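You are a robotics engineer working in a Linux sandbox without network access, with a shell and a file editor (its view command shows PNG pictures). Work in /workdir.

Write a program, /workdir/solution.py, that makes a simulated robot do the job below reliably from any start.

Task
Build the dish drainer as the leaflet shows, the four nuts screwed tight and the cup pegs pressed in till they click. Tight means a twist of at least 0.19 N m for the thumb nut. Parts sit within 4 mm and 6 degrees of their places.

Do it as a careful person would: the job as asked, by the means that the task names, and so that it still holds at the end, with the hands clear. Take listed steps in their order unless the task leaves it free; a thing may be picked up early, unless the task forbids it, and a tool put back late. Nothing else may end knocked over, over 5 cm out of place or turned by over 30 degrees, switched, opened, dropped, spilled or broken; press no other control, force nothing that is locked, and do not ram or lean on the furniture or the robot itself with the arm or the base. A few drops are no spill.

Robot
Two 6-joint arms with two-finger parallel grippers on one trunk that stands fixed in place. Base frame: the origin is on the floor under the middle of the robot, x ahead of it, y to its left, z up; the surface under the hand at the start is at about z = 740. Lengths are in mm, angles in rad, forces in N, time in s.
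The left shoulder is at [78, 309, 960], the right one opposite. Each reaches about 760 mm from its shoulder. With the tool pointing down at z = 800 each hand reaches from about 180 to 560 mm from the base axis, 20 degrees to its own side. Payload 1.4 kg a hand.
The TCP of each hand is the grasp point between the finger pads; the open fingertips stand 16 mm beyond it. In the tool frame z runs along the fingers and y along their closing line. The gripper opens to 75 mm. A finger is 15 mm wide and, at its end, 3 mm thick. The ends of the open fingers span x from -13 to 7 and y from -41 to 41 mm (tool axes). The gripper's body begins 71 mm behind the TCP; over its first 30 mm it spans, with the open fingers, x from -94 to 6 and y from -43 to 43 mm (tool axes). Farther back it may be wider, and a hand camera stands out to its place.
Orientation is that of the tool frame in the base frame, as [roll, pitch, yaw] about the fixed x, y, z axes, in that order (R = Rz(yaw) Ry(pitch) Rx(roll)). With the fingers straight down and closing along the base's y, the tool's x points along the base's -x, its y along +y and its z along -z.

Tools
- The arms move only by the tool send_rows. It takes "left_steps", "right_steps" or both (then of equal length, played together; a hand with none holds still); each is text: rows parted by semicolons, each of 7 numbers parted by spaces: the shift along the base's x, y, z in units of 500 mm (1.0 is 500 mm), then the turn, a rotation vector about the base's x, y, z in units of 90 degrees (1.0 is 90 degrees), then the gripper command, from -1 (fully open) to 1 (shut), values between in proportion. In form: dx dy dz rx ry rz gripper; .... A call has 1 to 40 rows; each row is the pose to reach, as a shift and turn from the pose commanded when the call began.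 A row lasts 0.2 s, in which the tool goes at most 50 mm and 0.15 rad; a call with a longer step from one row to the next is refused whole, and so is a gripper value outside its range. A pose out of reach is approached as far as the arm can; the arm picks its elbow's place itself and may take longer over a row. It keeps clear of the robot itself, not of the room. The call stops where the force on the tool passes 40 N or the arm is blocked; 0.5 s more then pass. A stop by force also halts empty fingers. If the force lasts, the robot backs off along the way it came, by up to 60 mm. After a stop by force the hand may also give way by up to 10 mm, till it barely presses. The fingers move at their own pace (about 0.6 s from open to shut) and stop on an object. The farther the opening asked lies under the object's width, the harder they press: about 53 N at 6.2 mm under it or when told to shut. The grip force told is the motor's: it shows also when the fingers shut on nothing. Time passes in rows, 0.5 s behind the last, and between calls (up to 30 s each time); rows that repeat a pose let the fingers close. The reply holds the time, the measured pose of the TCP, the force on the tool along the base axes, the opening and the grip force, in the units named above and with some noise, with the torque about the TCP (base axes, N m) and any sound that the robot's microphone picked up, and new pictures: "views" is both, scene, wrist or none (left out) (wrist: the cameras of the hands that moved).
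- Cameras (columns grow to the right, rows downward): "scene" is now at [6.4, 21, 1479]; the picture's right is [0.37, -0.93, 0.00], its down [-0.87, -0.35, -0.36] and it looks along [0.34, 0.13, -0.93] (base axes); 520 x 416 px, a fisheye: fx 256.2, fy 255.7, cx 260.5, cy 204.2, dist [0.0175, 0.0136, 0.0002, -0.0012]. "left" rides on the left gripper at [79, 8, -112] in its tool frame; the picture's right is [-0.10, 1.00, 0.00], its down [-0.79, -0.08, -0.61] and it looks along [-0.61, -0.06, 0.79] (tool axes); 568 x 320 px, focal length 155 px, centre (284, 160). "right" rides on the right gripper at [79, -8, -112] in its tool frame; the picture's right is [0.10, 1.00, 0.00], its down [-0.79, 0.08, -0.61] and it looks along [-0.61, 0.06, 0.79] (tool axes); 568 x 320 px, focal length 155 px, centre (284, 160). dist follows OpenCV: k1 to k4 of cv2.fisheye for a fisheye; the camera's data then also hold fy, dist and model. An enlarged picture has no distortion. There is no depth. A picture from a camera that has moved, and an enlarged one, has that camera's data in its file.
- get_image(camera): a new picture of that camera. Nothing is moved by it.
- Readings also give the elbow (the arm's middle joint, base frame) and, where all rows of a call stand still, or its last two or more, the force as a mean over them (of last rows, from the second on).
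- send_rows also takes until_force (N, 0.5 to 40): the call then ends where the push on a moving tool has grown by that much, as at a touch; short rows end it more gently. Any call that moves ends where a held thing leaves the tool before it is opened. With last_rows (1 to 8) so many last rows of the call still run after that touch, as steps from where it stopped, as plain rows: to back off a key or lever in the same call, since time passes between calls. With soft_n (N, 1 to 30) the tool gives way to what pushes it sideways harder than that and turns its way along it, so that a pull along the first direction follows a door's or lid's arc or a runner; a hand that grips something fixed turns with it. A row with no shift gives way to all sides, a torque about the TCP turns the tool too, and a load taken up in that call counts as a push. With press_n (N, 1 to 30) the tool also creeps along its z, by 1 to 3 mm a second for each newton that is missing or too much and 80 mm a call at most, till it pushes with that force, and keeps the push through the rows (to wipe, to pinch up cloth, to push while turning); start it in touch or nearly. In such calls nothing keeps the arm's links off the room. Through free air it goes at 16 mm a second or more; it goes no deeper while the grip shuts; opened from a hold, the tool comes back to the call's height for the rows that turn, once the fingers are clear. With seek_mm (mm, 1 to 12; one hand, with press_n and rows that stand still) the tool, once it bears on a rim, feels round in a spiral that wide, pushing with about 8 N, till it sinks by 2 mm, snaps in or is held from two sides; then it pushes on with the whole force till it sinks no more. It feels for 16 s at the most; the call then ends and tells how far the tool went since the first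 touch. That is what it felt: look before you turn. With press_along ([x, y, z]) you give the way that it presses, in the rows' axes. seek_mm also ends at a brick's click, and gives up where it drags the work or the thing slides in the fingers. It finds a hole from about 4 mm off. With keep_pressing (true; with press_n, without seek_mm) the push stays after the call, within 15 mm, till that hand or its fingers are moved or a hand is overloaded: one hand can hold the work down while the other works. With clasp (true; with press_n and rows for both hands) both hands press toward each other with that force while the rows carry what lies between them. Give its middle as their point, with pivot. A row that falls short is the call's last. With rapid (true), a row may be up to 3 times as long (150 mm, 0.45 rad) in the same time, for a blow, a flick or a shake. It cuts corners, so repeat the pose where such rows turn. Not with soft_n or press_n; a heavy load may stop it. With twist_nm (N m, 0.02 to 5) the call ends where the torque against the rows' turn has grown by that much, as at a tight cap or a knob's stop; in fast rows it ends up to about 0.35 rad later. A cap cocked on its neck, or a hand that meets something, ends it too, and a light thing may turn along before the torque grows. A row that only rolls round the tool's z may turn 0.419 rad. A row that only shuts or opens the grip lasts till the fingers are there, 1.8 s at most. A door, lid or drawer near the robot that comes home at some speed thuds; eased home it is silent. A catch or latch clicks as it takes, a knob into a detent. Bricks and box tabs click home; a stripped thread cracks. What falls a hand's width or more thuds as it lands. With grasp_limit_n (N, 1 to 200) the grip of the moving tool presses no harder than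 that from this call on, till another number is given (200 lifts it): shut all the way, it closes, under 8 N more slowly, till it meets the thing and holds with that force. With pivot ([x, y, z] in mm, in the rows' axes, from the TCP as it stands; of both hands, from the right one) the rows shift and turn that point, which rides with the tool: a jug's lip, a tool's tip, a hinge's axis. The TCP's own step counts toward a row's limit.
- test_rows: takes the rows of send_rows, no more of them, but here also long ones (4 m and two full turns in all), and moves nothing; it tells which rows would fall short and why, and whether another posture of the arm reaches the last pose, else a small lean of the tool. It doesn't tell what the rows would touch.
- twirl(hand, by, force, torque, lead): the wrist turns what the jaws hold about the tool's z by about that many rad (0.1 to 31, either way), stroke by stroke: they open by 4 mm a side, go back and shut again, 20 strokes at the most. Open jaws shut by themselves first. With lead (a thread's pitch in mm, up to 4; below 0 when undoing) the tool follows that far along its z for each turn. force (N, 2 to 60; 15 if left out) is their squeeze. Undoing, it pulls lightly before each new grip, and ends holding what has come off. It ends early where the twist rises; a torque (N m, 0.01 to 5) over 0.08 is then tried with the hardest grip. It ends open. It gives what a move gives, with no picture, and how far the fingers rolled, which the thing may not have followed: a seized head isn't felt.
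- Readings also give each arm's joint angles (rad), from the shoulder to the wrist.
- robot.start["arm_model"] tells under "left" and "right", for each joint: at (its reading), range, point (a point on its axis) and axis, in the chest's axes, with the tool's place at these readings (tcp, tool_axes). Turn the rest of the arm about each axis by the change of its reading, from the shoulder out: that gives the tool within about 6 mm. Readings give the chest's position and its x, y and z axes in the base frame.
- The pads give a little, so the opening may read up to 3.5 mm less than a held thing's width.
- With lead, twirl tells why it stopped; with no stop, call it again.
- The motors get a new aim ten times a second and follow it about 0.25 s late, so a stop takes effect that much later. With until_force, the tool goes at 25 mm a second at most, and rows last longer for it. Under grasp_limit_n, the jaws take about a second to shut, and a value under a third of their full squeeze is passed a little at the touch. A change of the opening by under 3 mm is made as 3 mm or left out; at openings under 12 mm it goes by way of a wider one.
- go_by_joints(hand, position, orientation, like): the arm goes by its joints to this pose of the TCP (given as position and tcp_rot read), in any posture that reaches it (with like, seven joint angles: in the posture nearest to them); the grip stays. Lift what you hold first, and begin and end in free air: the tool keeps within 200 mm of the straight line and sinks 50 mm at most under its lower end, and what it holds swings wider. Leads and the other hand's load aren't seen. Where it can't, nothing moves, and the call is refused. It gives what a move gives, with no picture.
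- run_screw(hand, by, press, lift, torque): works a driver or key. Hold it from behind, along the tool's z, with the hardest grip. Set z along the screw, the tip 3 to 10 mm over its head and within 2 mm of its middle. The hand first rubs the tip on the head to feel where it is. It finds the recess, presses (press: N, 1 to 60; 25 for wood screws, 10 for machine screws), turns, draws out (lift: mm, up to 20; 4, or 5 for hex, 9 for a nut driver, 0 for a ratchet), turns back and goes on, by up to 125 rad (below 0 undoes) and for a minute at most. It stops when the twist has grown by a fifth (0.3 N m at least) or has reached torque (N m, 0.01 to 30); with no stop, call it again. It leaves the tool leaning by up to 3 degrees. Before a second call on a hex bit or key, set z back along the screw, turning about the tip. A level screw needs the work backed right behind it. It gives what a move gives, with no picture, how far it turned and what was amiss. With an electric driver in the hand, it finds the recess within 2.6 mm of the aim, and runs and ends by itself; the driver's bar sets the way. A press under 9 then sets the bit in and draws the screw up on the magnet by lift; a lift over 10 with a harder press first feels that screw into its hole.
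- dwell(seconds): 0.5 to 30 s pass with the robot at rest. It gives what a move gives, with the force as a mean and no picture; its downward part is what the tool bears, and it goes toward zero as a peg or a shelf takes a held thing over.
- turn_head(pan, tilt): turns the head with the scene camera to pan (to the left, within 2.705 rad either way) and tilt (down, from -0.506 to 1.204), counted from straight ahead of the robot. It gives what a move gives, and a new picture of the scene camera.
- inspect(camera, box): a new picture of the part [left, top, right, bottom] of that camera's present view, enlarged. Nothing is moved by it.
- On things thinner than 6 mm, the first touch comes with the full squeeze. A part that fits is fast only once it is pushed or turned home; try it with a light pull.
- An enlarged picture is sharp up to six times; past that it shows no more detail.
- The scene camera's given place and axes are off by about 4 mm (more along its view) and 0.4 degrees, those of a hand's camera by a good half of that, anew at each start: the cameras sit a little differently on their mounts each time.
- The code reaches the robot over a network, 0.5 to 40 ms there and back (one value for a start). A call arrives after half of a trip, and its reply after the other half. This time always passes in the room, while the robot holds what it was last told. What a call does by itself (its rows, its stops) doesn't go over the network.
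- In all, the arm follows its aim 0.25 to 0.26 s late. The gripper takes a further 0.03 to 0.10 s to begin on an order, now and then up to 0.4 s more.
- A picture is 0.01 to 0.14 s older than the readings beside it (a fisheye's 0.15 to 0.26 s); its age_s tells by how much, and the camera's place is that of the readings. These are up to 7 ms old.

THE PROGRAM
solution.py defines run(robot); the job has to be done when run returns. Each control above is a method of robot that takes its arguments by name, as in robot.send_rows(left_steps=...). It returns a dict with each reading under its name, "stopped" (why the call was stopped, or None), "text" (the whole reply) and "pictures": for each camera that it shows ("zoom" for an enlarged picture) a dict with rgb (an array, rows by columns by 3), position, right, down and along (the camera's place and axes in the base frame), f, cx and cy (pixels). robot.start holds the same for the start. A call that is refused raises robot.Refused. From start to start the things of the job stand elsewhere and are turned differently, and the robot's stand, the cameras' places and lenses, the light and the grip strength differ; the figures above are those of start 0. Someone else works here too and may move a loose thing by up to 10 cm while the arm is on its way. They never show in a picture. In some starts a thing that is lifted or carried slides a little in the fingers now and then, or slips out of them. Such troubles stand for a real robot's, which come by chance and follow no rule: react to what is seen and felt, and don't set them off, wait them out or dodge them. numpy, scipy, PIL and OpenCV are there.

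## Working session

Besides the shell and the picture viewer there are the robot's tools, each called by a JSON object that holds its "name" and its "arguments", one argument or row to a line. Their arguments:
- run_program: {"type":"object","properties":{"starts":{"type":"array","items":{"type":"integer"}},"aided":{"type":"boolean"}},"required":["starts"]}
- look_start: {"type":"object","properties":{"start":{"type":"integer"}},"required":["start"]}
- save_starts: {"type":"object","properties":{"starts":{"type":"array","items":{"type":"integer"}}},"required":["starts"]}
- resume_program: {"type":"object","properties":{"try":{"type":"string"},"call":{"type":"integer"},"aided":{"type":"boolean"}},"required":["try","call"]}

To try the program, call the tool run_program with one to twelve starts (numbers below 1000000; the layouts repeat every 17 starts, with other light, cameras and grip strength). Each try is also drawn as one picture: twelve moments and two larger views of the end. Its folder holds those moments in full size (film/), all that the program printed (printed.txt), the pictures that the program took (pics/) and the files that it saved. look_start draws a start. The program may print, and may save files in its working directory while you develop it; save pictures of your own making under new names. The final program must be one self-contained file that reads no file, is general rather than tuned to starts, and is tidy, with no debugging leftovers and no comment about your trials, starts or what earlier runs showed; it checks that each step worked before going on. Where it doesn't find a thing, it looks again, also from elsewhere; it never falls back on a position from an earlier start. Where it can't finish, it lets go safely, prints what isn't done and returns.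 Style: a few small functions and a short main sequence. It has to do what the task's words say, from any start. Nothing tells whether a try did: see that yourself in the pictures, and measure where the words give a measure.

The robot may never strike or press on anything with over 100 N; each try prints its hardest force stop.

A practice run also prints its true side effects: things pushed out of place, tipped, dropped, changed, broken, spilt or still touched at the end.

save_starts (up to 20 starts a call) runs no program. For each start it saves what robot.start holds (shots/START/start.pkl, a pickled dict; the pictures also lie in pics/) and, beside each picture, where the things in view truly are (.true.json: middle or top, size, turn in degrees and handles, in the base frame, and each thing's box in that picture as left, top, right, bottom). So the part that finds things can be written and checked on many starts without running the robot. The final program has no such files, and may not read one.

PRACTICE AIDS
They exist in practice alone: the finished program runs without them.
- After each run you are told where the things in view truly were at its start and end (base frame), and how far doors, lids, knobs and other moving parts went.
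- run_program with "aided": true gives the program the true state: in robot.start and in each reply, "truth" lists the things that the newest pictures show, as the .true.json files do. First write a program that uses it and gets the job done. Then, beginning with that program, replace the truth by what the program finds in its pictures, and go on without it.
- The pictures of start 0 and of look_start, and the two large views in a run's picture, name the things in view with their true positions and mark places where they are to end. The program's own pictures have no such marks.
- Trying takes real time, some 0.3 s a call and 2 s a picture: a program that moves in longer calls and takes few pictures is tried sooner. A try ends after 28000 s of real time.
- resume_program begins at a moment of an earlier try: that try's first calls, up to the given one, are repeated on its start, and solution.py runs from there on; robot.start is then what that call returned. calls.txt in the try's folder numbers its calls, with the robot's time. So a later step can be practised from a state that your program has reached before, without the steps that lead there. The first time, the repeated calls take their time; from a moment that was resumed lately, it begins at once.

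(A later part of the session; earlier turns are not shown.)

{"name": "run_program", "arguments": {
  "starts": [204,205,207,209,210,212,213,214,216,217,218,220],
  "aided": true
}}

```text
start 204: the program ran to its end; ended at 3108 s after 1685 calls; force stops 0; side effects: none; picture: runs/067_start204/film.png
truly, at the start (base frame, mm): drainer base middle [475.0, -50.0, 761.0], turned -90.0 degrees; drainer rail middle [548.0, 179.0, 750.0], turned 0.0 degrees; drainer rail middle [256.0, 239.0, 750.0], turned 91.0 degrees; tall hoop middle [508.0, -307.0, 806.0], turned 0.0 degrees; tall hoop middle [466.0, -307.0, 806.0], turned 0.0 degrees; tall hoop middle [424.0, -307.0, 806.0], turned 0.0 degrees; low hoop middle [382.0, -307.0, 788.0], turned 0.0 degrees; low hoop middle [340.0, -308.0, 788.0], turned 0.0 degrees; low hoop middle [298.0, -308.0, 788.0], turned 0.0 degrees; cutlery pot middle [519.0, -424.0, 780.0], turned -160.0 degrees; pot divider middle [634.0, -321.0, 790.0], turned 112.0 degrees; thumb nut middle [648.0, -67.0, 747.0], turned -29.0 degrees; thumb nut middle [357.0, 166.0, 747.0], turned 50.0 degrees; thumb nut middle [277.0, 22.0, 747.0], turned 33.0 degrees; thumb nut middle [272.0, -152.0, 747.0], turned 106.0 degrees; cup peg middle [407.0, 302.0, 795.0], turned -89.0 degrees
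truly, at the end (base frame, mm): drainer base middle [342.0, -58.0, 761.0], turned -90.0 degrees; drainer rail middle [420.0, -58.0, 759.0], turned -90.0 degrees; drainer rail middle [340.0, -58.0, 759.0], turned 90.0 degrees; tall hoop middle [379.0, -41.0, 810.0], turned 90.0 degrees; tall hoop middle [380.0, -8.0, 810.0], turned 90.0 degrees; tall hoop middle [379.0, 27.0, 810.0], turned -90.0 degrees; low hoop middle [379.0, -75.0, 792.0], turned -90.0 degrees; low hoop middle [380.0, -109.0, 792.0], turned -90.0 degrees; low hoop middle [379.0, -143.0, 792.0], turned -90.0 degrees; cutlery pot middle [276.0, -159.0, 789.0], turned 45.0 degrees; pot divider middle [277.0, -159.0, 803.0], turned 91.0 degrees; thumb nut middle [419.0, -183.0, 776.0], turned 103.0 degrees; thumb nut middle [339.0, -183.0, 776.0], turned 99.0 degrees; thumb nut middle [420.0, 67.0, 776.0], turned -56.0 degrees; thumb nut middle [340.0, 67.0, 776.0], turned 111.0 degrees; cup peg middle [276.0, -78.0, 800.0], turned 105.0 degrees
The drainer is built.
real time 2303

start 205: the program ran to its end; ended at 3288 s after 1751 calls; force stops 0; side effects: none; picture: runs/067_start205/film.png
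truly, at the start (base frame, mm): drainer base middle [505.0, -83.0, 761.0], turned -91.0 degrees; drainer rail middle [454.0, 111.0, 750.0], turned 2.0 degrees; drainer rail middle [445.0, 158.0, 750.0], turned 0.0 degrees; tall hoop middle [542.0, -337.0, 806.0], turned -3.0 degrees; tall hoop middle [500.0, -335.0, 806.0], turned -3.0 degrees; tall hoop middle [458.0, -332.0, 806.0], turned -3.0 degrees; low hoop middle [416.0, -330.0, 788.0], turned -3.0 degrees; low hoop middle [375.0, -328.0, 788.0], turned -3.0 degrees; low hoop middle [333.0, -326.0, 788.0], turned -3.0 degrees; cutlery pot middle [610.0, -414.0, 780.0], turned 2.0 degrees; pot divider middle [435.0, -479.0, 790.0], turned 97.0 degrees; thumb nut middle [341.0, -33.0, 747.0], turned 12.0 degrees; thumb nut middle [290.0, -200.0, 747.0], turned -22.0 degrees; thumb nut middle [274.0, -335.0, 747.0], turned 119.0 degrees; thumb nut middle [311.0, -481.0, 747.0], turned 58.0 degrees; cup peg middle [392.0, 230.0, 795.0], turned -52.0 degrees
truly, at the end (base frame, mm): drainer base middle [370.0, -75.0, 761.0], turned -92.0 degrees; drainer rail middle [448.0, -78.0, 759.0], turned -92.0 degrees; drainer rail middle [368.0, -75.0, 759.0], turned -92.0 degrees; tall hoop middle [409.0, -60.0, 810.0], turned -92.0 degrees; tall hoop middle [410.0, -26.0, 810.0], turned -92.0 degrees; tall hoop middle [411.0, 9.0, 810.0], turned 88.0 degrees; low hoop middle [406.0, -160.0, 793.0], turned -92.0 degrees; low hoop middle [407.0, -128.0, 792.0], turned -92.0 degrees; low hoop middle [408.0, -94.0, 792.0], turned -92.0 degrees; cutlery pot middle [301.0, -174.0, 789.0], turned -54.0 degrees; pot divider middle [302.0, -175.0, 803.0], turned -92.0 degrees; thumb nut middle [453.0, 47.0, 776.0],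 turned -104.0 degrees; thumb nut middle [373.0, 50.0, 776.0], turned -130.0 degrees; thumb nut middle [364.0, -200.0, 776.0], turned 50.0 degrees; thumb nut middle [444.0, -203.0, 776.0], turned -83.0 degrees; cup peg middle [304.0, -93.0, 800.0], turned 118.0 degrees
Setback: the rail is not where it was
Setback: the nut is not where it was
The drainer is built.
real time 2553

start 207: the program ran to its end; ended at 3930 s after 2219 calls; force stops 0; side effects: none; picture: runs/067_start207/film.png
truly, at the start (base frame, mm): drainer base middle [547.0, -23.0, 761.0], turned 174.0 degrees; drainer rail middle [496.0, 196.0, 750.0], turned -3.0 degrees; drainer rail middle [453.0, 273.0, 750.0], turned 0.0 degrees; tall hoop middle [661.0, -277.0, 806.0], turned -6.0 degrees; tall hoop middle [619.0, -273.0, 806.0], turned -6.0 degrees; tall hoop middle [578.0, -268.0, 806.0], turned -6.0 degrees; low hoop middle [536.0, -264.0, 788.0], turned -6.0 degrees; low hoop middle [494.0, -260.0, 788.0], turned -6.0 degrees; low hoop middle [452.0, -256.0, 788.0], turned -6.0 degrees; cutlery pot middle [495.0, -388.0, 780.0], turned -101.0 degrees; pot divider middle [356.0, -291.0, 790.0], turned 177.0 degrees; thumb nut middle [335.0, -54.0, 747.0], turned -177.0 degrees; thumb nut middle [374.0, 144.0, 747.0], turned 166.0 degrees; thumb nut middle [317.0, 204.0, 747.0], turned -15.0 degrees; thumb nut middle [344.0, -157.0, 747.0], turned -153.0 degrees; cup peg middle [456.0, 337.0, 795.0], turned -81.0 degrees
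truly, at the end (base frame, mm): drainer base middle [437.0, 5.0, 761.0], turned 176.0 degrees; drainer rail middle [431.0, -73.0, 759.0], turned -4.0 degrees; drainer rail middle [437.0, 7.0, 759.0], turned -4.0 degrees; tall hoop middle [452.0, -34.0, 810.0], turned -4.0 degrees; tall hoop middle [484.0, -36.0, 810.0], turned -4.0 degrees; tall hoop middle [518.0, -39.0, 810.0], turned -4.0 degrees; low hoop middle [418.0, -32.0, 792.0], turned -4.0 degrees; low hoop middle [381.0, -29.0, 792.0], turned -4.0 degrees; low hoop middle [349.0, -27.0, 792.0], turned -4.0 degrees; cutlery pot middle [342.0, 78.0, 789.0], turned -9.0 degrees; pot divider middle [342.0, 77.0, 803.0], turned -4.0 degrees; thumb nut middle [307.0, -64.0, 776.0], turned 173.0 degrees; thumb nut middle [556.0, -82.0, 776.0], turned 125.0 degrees; thumb nut middle [562.0, -2.0, 776.0], turned -118.0 degrees; thumb nut middle [312.0, 16.0, 776.0], turned 17.0 degrees; cup peg middle [487.0, 68.0, 799.0], turned 86.0 degrees
Setback: the rail is not where it was
Setback: the rail is not where it was
The drainer is built.
real time 3567

start 209: the program ran to its end; ended at 3989 s after 2293 calls; force stops 0; side effects: none; picture: runs/067_start209/film.png
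truly, at the start (base frame, mm): drainer base middle [529.0, 60.0, 761.0], turned -89.0 degrees; drainer rail middle [492.0, 257.0, 750.0], turned -1.0 degrees; drainer rail middle [665.0, 315.0, 750.0], turned 173.0 degrees; tall hoop middle [585.0, -195.0, 806.0], turned 0.0 degrees; tall hoop middle [543.0, -195.0, 806.0], turned 0.0 degrees; tall hoop middle [501.0, -195.0, 806.0], turned 0.0 degrees; low hoop middle [459.0, -195.0, 788.0], turned 0.0 degrees; low hoop middle [417.0, -195.0, 788.0], turned 0.0 degrees; low hoop middle [375.0, -195.0, 788.0], turned 0.0 degrees; cutlery pot middle [503.0, -333.0, 780.0], turned 152.0 degrees; pot divider middle [393.0, -315.0, 790.0], turned 2.0 degrees; thumb nut middle [321.0, 359.0, 747.0], turned 48.0 degrees; thumb nut middle [312.0, 275.0, 747.0], turned -56.0 degrees; thumb nut middle [433.0, 320.0, 747.0], turned 151.0 degrees; thumb nut middle [352.0, -38.0, 747.0], turned 136.0 degrees; cup peg middle [437.0, 437.0, 795.0], turned -93.0 degrees
truly, at the end (base frame, mm): drainer base middle [388.0, 27.0, 761.0], turned -93.0 degrees; drainer rail middle [466.0, 22.0, 759.0], turned -93.0 degrees; drainer rail middle [386.0, 27.0, 759.0], turned 87.0 degrees; tall hoop middle [427.0, 41.0, 810.0], turned -93.0 degrees; tall hoop middle [429.0, 76.0, 810.0], turned -93.0 degrees; tall hoop middle [431.0, 109.0, 810.0], turned -93.0 degrees; low hoop middle [423.0, -26.0, 792.0], turned -93.0 degrees; low hoop middle [425.0, 8.0, 792.0], turned -93.0 degrees; low hoop middle [421.0, -60.0, 792.0], turned -93.0 degrees; cutlery pot middle [316.0, -69.0, 789.0], turned -1.0 degrees; pot divider middle [315.0, -70.0, 803.0], turned 87.0 degrees; thumb nut middle [473.0, 147.0, 776.0], turned 29.0 degrees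; thumb nut middle [393.0, 152.0, 776.0], turned -176.0 degrees; thumb nut middle [459.0, -102.0, 776.0], turned 36.0 degrees; thumb nut middle [379.0, -98.0, 776.0], turned -3.0 degrees; cup peg middle [325.0, 76.0, 799.0], turned -93.0 degrees
Setback: the nut is not where it was
Setback: the rail is not where it was
Setback: the nut does not go into its place
Setback: the nut does not go into its place
The drainer is built.
real time 3161

start 210: the program ran to its end; ended at 3226 s after 1718 calls; force stops 0; side effects: none; picture: runs/067_start210/film.png
truly, at the start (base frame, mm): drainer base middle [506.0, 8.0, 761.0], turned 83.0 degrees; drainer rail middle [482.0, 211.0, 750.0], turned -1.0 degrees; drainer rail middle [471.0, 265.0, 750.0], turned -1.0 degrees; tall hoop middle [488.0, -247.0, 806.0], turned 5.0 degrees; tall hoop middle [446.0, -251.0, 806.0], turned 5.0 degrees; tall hoop middle [404.0, -255.0, 806.0], turned 5.0 degrees; low hoop middle [363.0, -258.0, 788.0], turned 5.0 degrees; low hoop middle [321.0, -262.0, 788.0], turned 5.0 degrees; low hoop middle [279.0, -266.0, 788.0], turned 5.0 degrees; cutlery pot middle [661.0, -256.0, 780.0], turned 179.0 degrees; pot divider middle [577.0, -293.0, 790.0], turned 172.0 degrees; thumb nut middle [285.0, 219.0, 747.0], turned -41.0 degrees; thumb nut middle [335.0, 151.0, 747.0], turned 7.0 degrees; thumb nut middle [340.0, 93.0, 747.0], turned 173.0 degrees; thumb nut middle [275.0, 53.0, 747.0], turned 79.0 degrees; cup peg middle [285.0, 344.0, 795.0], turned -73.0 degrees
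truly, at the end (base frame, mm): drainer base middle [358.0, 5.0, 761.0], turned 83.0 degrees; drainer rail middle [361.0, 5.0, 759.0], turned -97.0 degrees; drainer rail middle [281.0, 14.0, 759.0], turned -97.0 degrees; tall hoop middle [311.0, -75.0, 810.0], turned -96.0 degrees; tall hoop middle [315.0, -41.0, 810.0], turned -97.0 degrees; tall hoop middle [319.0, -7.0, 810.0], turned -97.0 degrees; low hoop middle [331.0, 92.0, 793.0], turned -97.0 degrees; low hoop middle [327.0, 60.0, 792.0], turned -96.0 degrees; low hoop middle [323.0, 25.0, 793.0], turned -97.0 degrees; cutlery pot middle [436.0, 95.0, 789.0], turned -180.0 degrees; pot divider middle [436.0, 96.0, 803.0], turned -97.0 degrees; thumb nut middle [266.0, -110.0, 776.0], turned -32.0 degrees; thumb nut middle [376.0, 129.0, 776.0], turned -100.0 degrees; thumb nut middle [345.0, -120.0, 776.0], turned -157.0 degrees; thumb nut middle [296.0, 138.0, 776.0], turned 62.0 degrees; cup peg middle [411.0, -112.0, 799.0], turned -51.0 degrees
The drainer is built.
real time 2548

start 212: the program ran to its end; ended at 3748 s after 2033 calls; force stops 0; side effects: none; picture: runs/067_start212/film.png
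truly, at the start (base frame, mm): drainer base middle [489.0, 100.0, 761.0], turned -94.0 degrees; drainer rail middle [453.0, 304.0, 750.0], turned 5.0 degrees; drainer rail middle [445.0, 358.0, 750.0], turned 0.0 degrees; tall hoop middle [580.0, -145.0, 806.0], turned -3.0 degrees; tall hoop middle [538.0, -143.0, 806.0], turned -3.0 degrees; tall hoop middle [496.0, -141.0, 806.0], turned -3.0 degrees; low hoop middle [454.0, -139.0, 788.0], turned -3.0 degrees; low hoop middle [412.0, -137.0, 788.0], turned -3.0 degrees; low hoop middle [370.0, -135.0, 788.0], turned -3.0 degrees; cutlery pot middle [294.0, 2.0, 780.0], turned -145.0 degrees; pot divider middle [419.0, -293.0, 790.0], turned -101.0 degrees; thumb nut middle [265.0, 292.0, 747.0], turned -149.0 degrees; thumb nut middle [285.0, 162.0, 747.0], turned 20.0 degrees; thumb nut middle [330.0, -245.0, 747.0], turned -78.0 degrees; thumb nut middle [293.0, -123.0, 747.0], turned -153.0 degrees; cup peg middle [486.0, 464.0, 795.0], turned -107.0 degrees
truly, at the end (base frame, mm): drainer base middle [343.0, 87.0, 761.0], turned -94.0 degrees; drainer rail middle [342.0, 87.0, 759.0], turned -94.0 degrees; drainer rail middle [421.0, 82.0, 759.0], turned -94.0 degrees; tall hoop middle [383.0, 101.0, 810.0], turned -94.0 degrees; tall hoop middle [385.0, 135.0, 810.0], turned -93.0 degrees; tall hoop middle [387.0, 169.0, 810.0], turned -94.0 degrees; low hoop middle [381.0, 67.0, 792.0], turned -94.0 degrees; low hoop middle [378.0, 33.0, 792.0], turned -94.0 degrees; low hoop middle [376.0, -1.0, 792.0], turned -94.0 degrees; cutlery pot middle [272.0, -9.0, 789.0], turned -125.0 degrees; pot divider middle [272.0, -9.0, 803.0], turned -94.0 degrees; thumb nut middle [430.0, 206.0, 776.0], turned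 91.0 degrees; thumb nut middle [350.0, 212.0, 776.0], turned -87.0 degrees; thumb nut middle [413.0, -43.0, 776.0], turned 12.0 degrees; thumb nut middle [333.0, -38.0, 776.0], turned 146.0 degrees; cup peg middle [276.0, 71.0, 799.0], turned 71.0 degrees
Setback: the nut is not where it was
Setback: the rail is not where it was
Setback: the rail is not where it was
Setback: the nut is not where it was
Setback: the pot does not go into its place
The drainer is built.
real time 3037

start 213: the program ran to its end; ended at 3135 s after 1665 calls; force stops 0; side effects: none; picture: runs/067_start213/film.png
truly, at the start (base frame, mm): drainer base middle [364.0, 50.0, 761.0], turned -91.0 degrees; drainer rail middle [362.0, 249.0, 750.0], turned 5.0 degrees; drainer rail middle [362.0, 307.0, 750.0], turned 0.0 degrees; tall hoop middle [458.0, -193.0, 806.0], turned -2.0 degrees; tall hoop middle [416.0, -192.0, 806.0], turned -2.0 degrees; tall hoop middle [374.0, -191.0, 806.0], turned -2.0 degrees; low hoop middle [332.0, -190.0, 788.0], turned -2.0 degrees; low hoop middle [290.0, -188.0, 788.0], turned -2.0 degrees; low hoop middle [248.0, -187.0, 788.0], turned -2.0 degrees; cutlery pot middle [451.0, -373.0, 780.0], turned -141.0 degrees; pot divider middle [357.0, -317.0, 790.0], turned 48.0 degrees; thumb nut middle [260.0, 376.0, 747.0], turned -23.0 degrees; thumb nut middle [513.0, -74.0, 747.0], turned 123.0 degrees; thumb nut middle [181.0, -50.0, 747.0], turned 13.0 degrees; thumb nut middle [242.0, -363.0, 747.0], turned 21.0 degrees; cup peg middle [340.0, 385.0, 795.0], turned -77.0 degrees
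truly, at the end (base frame, mm): drainer base middle [368.0, 53.0, 761.0], turned -92.0 degrees; drainer rail middle [445.0, 50.0, 759.0], turned -92.0 degrees; drainer rail middle [365.0, 53.0, 759.0], turned -92.0 degrees; tall hoop middle [407.0, 102.0, 810.0], turned -92.0 degrees; tall hoop middle [406.0, 70.0, 810.0], turned -92.0 degrees; tall hoop middle [409.0, 134.0, 810.0], turned 88.0 degrees; low hoop middle [402.0, -35.0, 793.0], turned -92.0 degrees; low hoop middle [404.0, -1.0, 793.0], turned -92.0 degrees; low hoop middle [405.0, 35.0, 792.0], turned -92.0 degrees; cutlery pot middle [298.0, -45.0, 789.0], turned -173.0 degrees; pot divider middle [298.0, -46.0, 803.0], turned 88.0 degrees; thumb nut middle [450.0, 175.0, 776.0], turned 137.0 degrees; thumb nut middle [361.0, -72.0, 776.0], turned -173.0 degrees; thumb nut middle [370.0, 178.0, 776.0], turned -124.0 degrees; thumb nut middle [441.0, -75.0, 776.0], turned 169.0 degrees; cup peg middle [306.0, 165.0, 800.0], turned -77.0 degrees
The drainer is built.
real time 2463

start 214: the program ran to its end; ended at 3107 s after 1645 calls; force stops 0; side effects: none; picture: runs/067_start214/film.png
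truly, at the start (base frame, mm): drainer base middle [535.0, -16.0, 761.0], turned -87.0 degrees; drainer rail middle [535.0, 175.0, 750.0], turned 176.0 degrees; drainer rail middle [479.0, 238.0, 750.0], turned 5.0 degrees; tall hoop middle [533.0, -268.0, 806.0], turned 0.0 degrees; tall hoop middle [491.0, -268.0, 806.0], turned 0.0 degrees; tall hoop middle [449.0, -268.0, 806.0], turned 0.0 degrees; low hoop middle [407.0, -269.0, 788.0], turned 0.0 degrees; low hoop middle [365.0, -269.0, 788.0], turned 0.0 degrees; low hoop middle [323.0, -269.0, 788.0], turned 0.0 degrees; cutlery pot middle [758.0, -314.0, 780.0], turned 88.0 degrees; pot divider middle [374.0, -401.0, 790.0], turned -129.0 degrees; thumb nut middle [353.0, 27.0, 747.0], turned -125.0 degrees; thumb nut middle [333.0, -110.0, 747.0], turned -50.0 degrees; thumb nut middle [354.0, 167.0, 747.0], turned -27.0 degrees; thumb nut middle [635.0, -208.0, 747.0], turned -42.0 degrees; cup peg middle [342.0, 369.0, 795.0], turned -108.0 degrees
truly, at the end (base frame, mm): drainer base middle [403.0, -7.0, 761.0], turned -88.0 degrees; drainer rail middle [481.0, -4.0, 759.0], turned 92.0 degrees; drainer rail middle [401.0, -7.0, 759.0], turned -88.0 degrees; tall hoop middle [441.0, 12.0, 810.0], turned -88.0 degrees; tall hoop middle [439.0, 46.0, 810.0], turned -87.0 degrees; tall hoop middle [438.0, 80.0, 810.0], turned 93.0 degrees; low hoop middle [442.0, -22.0, 792.0], turned -88.0 degrees; low hoop middle [445.0, -92.0, 793.0], turned -88.0 degrees; low hoop middle [443.0, -58.0, 792.0], turned -88.0 degrees; cutlery pot middle [341.0, -109.0, 789.0], turned -165.0 degrees; pot divider middle [341.0, -108.0, 803.0], turned -88.0 degrees; thumb nut middle [395.0, 118.0, 776.0], turned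 132.0 degrees; thumb nut middle [486.0, -128.0, 776.0], turned -42.0 degrees; thumb nut middle [475.0, 121.0, 776.0], turned -147.0 degrees; thumb nut middle [406.0, -132.0, 776.0], turned -96.0 degrees; cup peg middle [338.0, -30.0, 800.0], turned 122.0 degrees
The drainer is built.
real time 2342

start 216: the program ran to its end; ended at 664 s after 471 calls; force stops 0; side effects: drainer tray on the floor; drainer rail on the floor; picture: runs/067_start216/film.png
truly, at the start (base frame, mm): drainer base middle [474.0, -48.0, 761.0], turned -89.0 degrees; drainer rail middle [389.0, 154.0, 750.0], turned -2.0 degrees; drainer rail middle [478.0, 241.0, 750.0], turned 1.0 degrees; tall hoop middle [512.0, -276.0, 806.0], turned -1.0 degrees; tall hoop middle [470.0, -275.0, 806.0], turned -1.0 degrees; tall hoop middle [428.0, -274.0, 806.0], turned -1.0 degrees; low hoop middle [386.0, -273.0, 788.0], turned -1.0 degrees; low hoop middle [344.0, -272.0, 788.0], turned -1.0 degrees; low hoop middle [302.0, -271.0, 788.0], turned -1.0 degrees; cutlery pot middle [351.0, -498.0, 780.0], turned 178.0 degrees; pot divider middle [429.0, -430.0, 790.0], turned 34.0 degrees; thumb nut middle [298.0, -28.0, 747.0], turned -130.0 degrees; thumb nut middle [320.0, 307.0, 747.0], turned 162.0 degrees; thumb nut middle [324.0, -83.0, 747.0], turned 24.0 degrees; thumb nut middle [275.0, -171.0, 747.0], turned 178.0 degrees; cup peg middle [458.0, 313.0, 795.0], turned -76.0 degrees
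truly, at the end (base frame, mm): drainer rail middle [391.0, 153.0, 750.0], turned -2.0 degrees; tall hoop middle [512.0, -276.0, 806.0], turned -1.0 degrees; tall hoop middle [470.0, -275.0, 806.0], turned -1.0 degrees; tall hoop middle [428.0, -274.0, 806.0], turned -1.0 degrees; low hoop middle [386.0, -273.0, 788.0], turned -1.0 degrees; low hoop middle [344.0, -272.0, 788.0], turned -1.0 degrees; low hoop middle [302.0, -271.0, 788.0], turned -1.0 degrees; cutlery pot middle [351.0, -498.0, 780.0], turned 178.0 degrees; pot divider middle [429.0, -430.0, 790.0], turned 34.0 degrees; thumb nut middle [385.0, 309.0, 747.0], turned -57.0 degrees; thumb nut middle [320.0, 307.0, 747.0], turned 162.0 degrees; thumb nut middle [332.0, -384.0, 747.0], turned -36.0 degrees; thumb nut middle [291.0, -365.0, 747.0], turned 13.0 degrees; cup peg middle [555.0, 117.0, 795.0], turned -26.0 degrees; cup peg middle [588.0, 161.0, 795.0], turned -25.0 degrees; cup peg middle [622.0, 204.0, 795.0], turned -47.0 degrees
Setback: the rail is not where it was
Setback: the rail or its place is not to be seen
Setback: the base is not to be seen
Setback: the base is not to be seen
Setback: the base is not to be seen
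Setback: the base is not to be seen
Setback: the base is not to be seen
Not done: rail not built in, nut not built in, nut not built in, nut not built in, nut not built in, tall hoop not built in, tall hoop not built in, tall hoop not built in, low hoop not built in, low hoop not built in, low hoop not built in, peg not built in, peg not built in, peg not built in, pot not built in, divider not built in
real time 618

start 217: the program ran to its end; ended at 3056 s after 1628 calls; force stops 0; side effects: none; picture: runs/067_start217/film.png
truly, at the start (base frame, mm): drainer base middle [441.0, 44.0, 761.0], turned -90.0 degrees; drainer rail middle [377.0, 247.0, 750.0], turned -1.0 degrees; drainer rail middle [339.0, 314.0, 750.0], turned -3.0 degrees; tall hoop middle [537.0, -197.0, 806.0], turned -3.0 degrees; tall hoop middle [495.0, -195.0, 806.0], turned -3.0 degrees; tall hoop middle [453.0, -193.0, 806.0], turned -3.0 degrees; low hoop middle [411.0, -191.0, 788.0], turned -3.0 degrees; low hoop middle [369.0, -190.0, 788.0], turned -3.0 degrees; low hoop middle [327.0, -188.0, 788.0], turned -3.0 degrees; cutlery pot middle [583.0, -338.0, 780.0], turned 149.0 degrees; pot divider middle [303.0, -333.0, 790.0], turned -114.0 degrees; thumb nut middle [316.0, 419.0, 747.0], turned 18.0 degrees; thumb nut middle [240.0, -199.0, 747.0], turned 89.0 degrees; thumb nut middle [207.0, -314.0, 747.0], turned 49.0 degrees; thumb nut middle [228.0, -122.0, 747.0], turned -130.0 degrees; cup peg middle [415.0, 404.0, 795.0], turned -95.0 degrees
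truly, at the end (base frame, mm): drainer base middle [361.0, 67.0, 761.0], turned -88.0 degrees; drainer rail middle [439.0, 71.0, 759.0], turned -88.0 degrees; drainer rail middle [360.0, 67.0, 759.0], turned -88.0 degrees; tall hoop middle [398.0, 86.0, 810.0], turned -87.0 degrees; tall hoop middle [398.0, 118.0, 810.0], turned -88.0 degrees; tall hoop middle [396.0, 154.0, 810.0], turned -87.0 degrees; low hoop middle [400.0, 52.0, 792.0], turned -87.0 degrees; low hoop middle [402.0, 18.0, 792.0], turned -87.0 degrees; low hoop middle [403.0, -16.0, 792.0], turned -87.0 degrees; cutlery pot middle [299.0, -37.0, 789.0], turned -14.0 degrees; pot divider middle [299.0, -37.0, 803.0], turned -87.0 degrees; thumb nut middle [434.0, 195.0, 776.0], turned 36.0 degrees; thumb nut middle [445.0, -55.0, 776.0], turned -15.0 degrees; thumb nut middle [365.0, -58.0, 776.0], turned 87.0 degrees; thumb nut middle [354.0, 192.0, 776.0], turned 128.0 degrees; cup peg middle [293.0, 109.0, 800.0], turned -103.0 degrees
Setback: the rail is not where it was
The drainer is built.
real time 2441

start 218: the program ran to its end; ended at 4340 s after 2479 calls; force stops 0; side effects: none; picture: runs/067_start218/film.png
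truly, at the start (base frame, mm): drainer base middle [575.0, -52.0, 761.0], turned -88.0 degrees; drainer rail middle [504.0, 158.0, 750.0], turned 2.0 degrees; drainer rail middle [543.0, 216.0, 750.0], turned 4.0 degrees; tall hoop middle [581.0, -304.0, 806.0], turned -3.0 degrees; tall hoop middle [539.0, -302.0, 806.0], turned -3.0 degrees; tall hoop middle [497.0, -300.0, 806.0], turned -3.0 degrees; low hoop middle [455.0, -298.0, 788.0], turned -3.0 degrees; low hoop middle [413.0, -296.0, 788.0], turned -3.0 degrees; low hoop middle [371.0, -294.0, 788.0], turned -3.0 degrees; cutlery pot middle [681.0, -291.0, 780.0], turned 131.0 degrees; pot divider middle [771.0, -394.0, 790.0], turned -58.0 degrees; thumb nut middle [733.0, 93.0, 747.0], turned 83.0 degrees; thumb nut middle [419.0, 30.0, 747.0], turned -83.0 degrees; thumb nut middle [408.0, 86.0, 747.0], turned 119.0 degrees; thumb nut middle [362.0, -4.0, 747.0], turned -81.0 degrees; cup peg middle [391.0, 292.0, 795.0], turned -73.0 degrees
truly, at the end (base frame, mm): drainer base middle [448.0, 23.0, 761.0], turned -86.0 degrees; drainer rail middle [446.0, 23.0, 759.0], turned -86.0 degrees; drainer rail middle [525.0, 28.0, 759.0], turned -87.0 degrees; tall hoop middle [463.0, 12.0, 765.0], turned -78.0 degrees; tall hoop middle [482.0, 80.0, 810.0], turned -86.0 degrees; tall hoop middle [480.0, 113.0, 810.0], turned -86.0 degrees; low hoop middle [486.0, 10.0, 793.0], turned 94.0 degrees; low hoop middle [488.0, -23.0, 792.0], turned 94.0 degrees; low hoop middle [491.0, -57.0, 792.0], turned 94.0 degrees; cutlery pot middle [388.0, -82.0, 789.0], turned -114.0 degrees; pot divider middle [389.0, -83.0, 803.0], turned -86.0 degrees; thumb nut middle [533.0, -97.0, 776.0], turned -12.0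 degrees; thumb nut middle [438.0, 147.0, 776.0], turned -119.0 degrees; thumb nut middle [518.0, 152.0, 776.0], turned 113.0 degrees; cup peg middle [379.0, 64.0, 799.0], turned -116.0 degrees; cup peg middle [375.0, 128.0, 799.0], turned -56.0 degrees
Setback: the nut is not where it was
Setback: the tall hoop is not seen where it was
Setback: the hoop holder is not where it was
Setback: the hoop holder is not where it was
Setback: the tall hoop is not seen where it was
Setback: the tall hoop is not seen where it was
Setback: the tall hoop is not where it was
Setback: no hand can bring a tall hoop to its place
Setback: no hand can bring a tall hoop to its place
Setback: no hand can bring a tall hoop to its place
Setback: no hand can bring a tall hoop to its place
Setback: no hand can bring a tall hoop to its place
Not done: tall hoop not built in
real time 3436

start 220: the program ran to its end; ended at 5951 s after 3388 calls; force stops 0; side effects: none; picture: runs/067_start220/film.png
truly, at the start (base frame, mm): drainer base middle [449.0, -42.0, 761.0], turned -91.0 degrees; drainer rail middle [385.0, 158.0, 750.0], turned 179.0 degrees; drainer rail middle [462.0, 217.0, 750.0], turned -178.0 degrees; tall hoop middle [475.0, -320.0, 806.0], turned -2.0 degrees; tall hoop middle [433.0, -319.0, 806.0], turned -2.0 degrees; tall hoop middle [391.0, -317.0, 806.0], turned -2.0 degrees; low hoop middle [349.0, -316.0, 788.0], turned -2.0 degrees; low hoop middle [307.0, -315.0, 788.0], turned -2.0 degrees; low hoop middle [265.0, -313.0, 788.0], turned -2.0 degrees; cutlery pot middle [251.0, -433.0, 780.0], turned 32.0 degrees; pot divider middle [256.0, -104.0, 790.0], turned 89.0 degrees; thumb nut middle [288.0, -214.0, 747.0], turned -118.0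 degrees; thumb nut middle [213.0, -310.0, 747.0], turned 80.0 degrees; thumb nut middle [242.0, 89.0, 747.0], turned -89.0 degrees; thumb nut middle [546.0, -282.0, 747.0], turned 23.0 degrees; cup peg middle [358.0, 299.0, 795.0], turned -72.0 degrees
truly, at the end (base frame, mm): drainer base middle [351.0, -10.0, 761.0], turned -90.0 degrees; drainer rail middle [349.0, -10.0, 759.0], turned 90.0 degrees; drainer rail middle [429.0, -10.0, 759.0], turned 90.0 degrees; tall hoop middle [389.0, 71.0, 810.0], turned 90.0 degrees; tall hoop middle [389.0, 10.0, 810.0], turned -90.0 degrees; tall hoop middle [389.0, 40.0, 810.0], turned -90.0 degrees; low hoop middle [389.0, -27.0, 792.0], turned -90.0 degrees; low hoop middle [389.0, -62.0, 792.0], turned -90.0 degrees; low hoop middle [389.0, -96.0, 792.0], turned -90.0 degrees; cutlery pot middle [285.0, -110.0, 789.0], turned 78.0 degrees; pot divider middle [238.0, 255.0, 790.0], turned 93.0 degrees; thumb nut middle [349.0, 115.0, 776.0], turned 65.0 degrees; thumb nut middle [349.0, -135.0, 776.0], turned 100.0 degrees; thumb nut middle [429.0, 115.0, 776.0], turned 149.0 degrees; thumb nut middle [429.0, -135.0, 776.0], turned 88.0 degrees; cup peg middle [285.0, 35.0, 799.0], turned -30.0 degrees
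Setback: the rail is not where it was
Setback: the pot is not where it was
  return _methods._mean(a, axis=axis, dtype=dtype,
  ret = um.true_divide(
solution.py:804: RuntimeWarning: invalid value encountered in cast
  return View({"rgb": rgb.clip(0, 255).astype(np.uint8), "f": (eye[2] - TABLE_Z) / CELL, "cx": cx, "cy": cy}, camera)
Setback: the divider does not go into its place
Setback: the divider does not go into its place
Setback: the divider does not go into its place
Setback: the divider does not go into its place
Setback: the divider does not go into its place
Setback: the divider does not go into its place
Setback: the divider does not go into its place
Not done: divider not built in
real time 5153
```

```bash
cd /workdir; for s in 204 205 207 209 210 212 213 214 216 217 218 220; do echo "== $s"; grep -h -E "SETBACK|VERDICT|STOPPED|SHORT|RESYNC|Traceback" runs/067_start$s/debug.txt | cut -c1-150 | uniq | head -12; done
```

```text
== 204
VERDICT 15 of 17: rail 0.2/0, rail 0.2/0, tall 1.0/0, tall 1.0/1, tall 1.0/0, low  1.0/0, low  0.3/0, low  1.0/0, pot 1.0/0, divi 1.4/0, nut 1.0/0, nu
== 205
SETBACK the rail is not where it was ['<lambda>', 'build', 'do_step', 'add_next', '<genexpr>', 'add_part', 'carry', 'take', 'approach', 'g', 'look_at'
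SETBACK the nut is not where it was ['<lambda>', 'build', 'do_step', 'add_next', '<genexpr>', 'add_part', 'carry', 'take', 'approach', 'g', 'look_at']
VERDICT 15 of 17: rail 0.3/0, rail 0.2/0, tall 0.8/0, tall 0.7/0, tall 0.4/0, low  1.8/2, low  1.1/0, low  1.0/0, pot 1.5/0, divi 2.8/0, nut 0.7/0, nu
== 207
SETBACK the rail is not where it was ['<lambda>', 'build', 'do_step', 'add_next', '<genexpr>', 'add_part', 'carry', 'take', 'approach', 'g', 'look_at'
VERDICT 15 of 17: rail 0.6/0, rail 0.2/0, tall 0.7/0, tall 1.3/1, tall 1.2/2, low  0.7/0, low  2.5/4, low  0.6/0, pot 0.3/0, divi 0.9/0, nut 0.3/0, nu
== 209
SETBACK the nut is not where it was ['<lambda>', 'build', 'do_step', 'slide_aside', 'carry', 'take', 'approach', 'g', 'look_at'] 110
SETBACK the rail is not where it was ['<lambda>', 'build', 'do_step', 'add_next', '<genexpr>', 'add_part', 'carry', 'take', 'approach', 'g', 'look_at'
SETBACK the nut does not go into its place ['<lambda>', 'build', 'do_step', 'add_next', '<genexpr>', 'add_part', 'carry', 'give', 'insert'] 877
SETBACK the nut does not go into its place ['<lambda>', 'build', 'do_step', 'add_next', '<genexpr>', 'add_part', 'carry', 'give', 'insert'] 1121
VERDICT 15 of 17: rail 0.9/0, rail 0.2/0, tall 1.0/0, tall 0.4/0, tall 1.1/0, low  0.4/0, low  0.3/0, low  0.6/0, pot 1.0/0, divi 2.0/0, nut 1.0/0, nu
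== 210
VERDICT 15 of 17: rail 1.1/0, rail 0.7/0, tall 1.1/0, tall 1.0/0, tall 0.8/0, low  2.1/2, low  0.6/0, low  1.8/2, pot 1.3/0, divi 0.4/0, nut 0.8/0, nu
== 212
SETBACK the nut is not where it was ['<lambda>', 'build', 'do_step', 'slide_aside', 'carry', 'take', 'approach', 'g', 'look_at'] 147
SETBACK the rail is not where it was ['<lambda>', 'build', 'do_step', 'add_next', '<genexpr>', 'add_part', 'carry', 'take', 'approach', 'g', 'look_at'
SETBACK the nut is not where it was ['<lambda>', 'build', 'do_step', 'add_next', '<genexpr>', 'add_part', 'carry', 'take', 'approach', 'g', 'look_at']
SETBACK the pot does not go into its place ['<lambda>', 'build', 'do_step', 'add_next', '<genexpr>', 'add_part', 'carry', 'give', 'insert'] 1745
VERDICT 15 of 17: rail 1.0/0, rail 0.5/0, tall 1.0/0, tall 0.6/0, tall 0.3/0, low  1.4/0, low  0.9/0, low  1.2/0, pot 2.0/0, divi 2.0/0, nut 0.6/0, nu
== 213
VERDICT 15 of 17: rail 1.0/0, rail 1.0/0, tall 1.0/0, tall 1.5/2, tall 2.6/2, low  2.1/3, low  1.9/3, low  0.6/0, pot 0.7/0, divi 1.5/0, nut 0.4/0, nu
== 214
VERDICT 15 of 17: rail 0.3/0, rail 0.2/0, tall 0.9/0, tall 0.8/0, tall 0.8/0, low  0.8/0, low  1.9/3, low  1.4/4, pot 0.6/0, divi 1.3/0, nut 1.7/0, nu
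== 216
SETBACK the rail is not where it was ['<lambda>', 'build', 'do_step', 'add_next', '<genexpr>', 'add_part', 'carry', 'take', 'approach', 'g', 'look_at'
SETBACK the rail or its place is not to be seen ['<lambda>', 'build', 'do_step', 'add_next', '<genexpr>', 'add_part', 'carry', 'give', 'insert', 'line
RESYNC [ 4.8 -2.6  5.2 15.9 19.  -2.3] 385
SETBACK the base is not to be seen ['<lambda>', 'get_ready', 'survey'] 397
SETBACK the base is not to be seen ['<lambda>', 'get_ready', 'survey'] 408
SETBACK the base is not to be seen ['<lambda>', 'get_ready', 'survey'] 419
SETBACK the base is not to be seen ['<lambda>', 'get_ready', 'survey'] 430
SETBACK the base is not to be seen ['<lambda>', 'get_ready', 'survey'] 443
RESYNC [ 1.2 -5.2 -5.5 -7.2 -8.1  5.5] 445
== 217
SETBACK the rail is not where it was ['<lambda>', 'build', 'do_step', 'add_next', '<genexpr>', 'add_part', 'carry', 'take', 'approach', 'g', 'look_at'
VERDICT 15 of 17: rail 1.3/0, rail 1.0/0, tall 0.8/0, tall 1.5/2, tall 0.8/0, low  0.8/0, low  1.4/0, low  1.3/0, pot 1.8/0, divi 1.8/0, nut 0.7/0, nu
== 218
SETBACK the nut is not where it was ['<lambda>', 'build', 'do_step', 'add_next', '<genexpr>', 'add_part', 'carry', 'give', 'g', 'look_at'] 1109
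SETBACK the tall hoop is not seen where it was ['<lambda>', 'build', 'do_step', 'add_next', '<genexpr>', 'add_part', 'carry', 'give', 'g', 'look_at'] 
SETBACK the hoop holder is not where it was ['<lambda>', 'build', 'do_step', 'add_next', '<genexpr>', 'add_part', 'carry', 'take', 'approach', 'g', 'l
SETBACK the tall hoop is not seen where it was ['<lambda>', 'build', 'straighten', 'g', 'look_at'] 2152
SETBACK the tall hoop is not seen where it was ['<lambda>', 'build', 'straighten', 'g', 'look_at'] 2170
SETBACK the tall hoop is not where it was ['<lambda>', 'build', 'do_step', 'add_next', '<genexpr>', 'add_part', 'carry', 'take', 'approach', 'g', 'loo
SETBACK no hand can bring a tall hoop to its place ['<lambda>', 'build', 'do_step', 'add_next'] 2310
SETBACK no hand can bring a tall hoop to its place ['<lambda>', 'build', 'do_step', 'add_next'] 2346
SETBACK no hand can bring a tall hoop to its place ['<lambda>', 'build', 'do_step', 'add_next'] 2381
SETBACK no hand can bring a tall hoop to its place ['<lambda>', 'build', 'do_step', 'add_next'] 2417
SETBACK no hand can bring a tall hoop to its place ['<lambda>', 'build', 'do_step', 'add_next'] 2453
VERDICT 14 of 17: rail 0.2/0, rail 0.9/0, tall 58.4/78/y8 BAD(463.0, 12.0, 765.0), tall 3.5/4, tall 2.6/4, low  1.8/3, low  2.7/4, low  2.3/4, pot 1.3
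== 220
SETBACK the rail is not where it was ['<lambda>', 'build', 'do_step', 'add_next', '<genexpr>', 'add_part', 'carry', 'take', 'approach', 'g', 'look_at'
SETBACK the pot is not where it was ['<lambda>', 'build', 'do_step', 'add_next', '<genexpr>', 'add_part', 'carry', 'take', 'approach', 'g', 'look_at']
SETBACK the divider does not go into its place ['<lambda>', 'build', 'do_step', 'add_next', '<genexpr>', 'add_part', 'carry', 'give', 'insert'] 2000
SETBACK the divider does not go into its place ['<lambda>', 'build', 'do_step', 'add_next', '<genexpr>', 'add_part', 'carry', 'give', 'insert'] 2222
SETBACK the divider does not go into its place ['<lambda>', 'build', 'do_step', 'add_next', '<genexpr>', 'add_part', 'carry', 'give', 'insert'] 2451
SETBACK the divider does not go into its place ['<lambda>', 'build', 'do_step', 'add_next', '<genexpr>', 'add_part', 'carry', 'give', 'insert'] 2682
SETBACK the divider does not go into its place ['<lambda>', 'build', 'do_step', 'add_next', '<genexpr>', 'add_part', 'carry', 'give', 'insert'] 2909
SETBACK the divider does not go into its place ['<lambda>', 'build', 'do_step', 'add_next', '<genexpr>', 'add_part', 'carry', 'give', 'insert'] 3135
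SETBACK the divider does not go into its place ['<lambda>', 'build', 'do_step', 'add_next', '<genexpr>', 'add_part', 'carry', 'give', 'insert'] 3359
VERDICT 12 of 17: rail 0.2/0, rail 0.2/0, tall 3.0/4, tall 1.0/0, low  0.3/0, low  1.0/0, low  1.0/0, nut 0.2/0, nut 0.2/0, nut 0.2/0, nut 0.2/0, peg 
```

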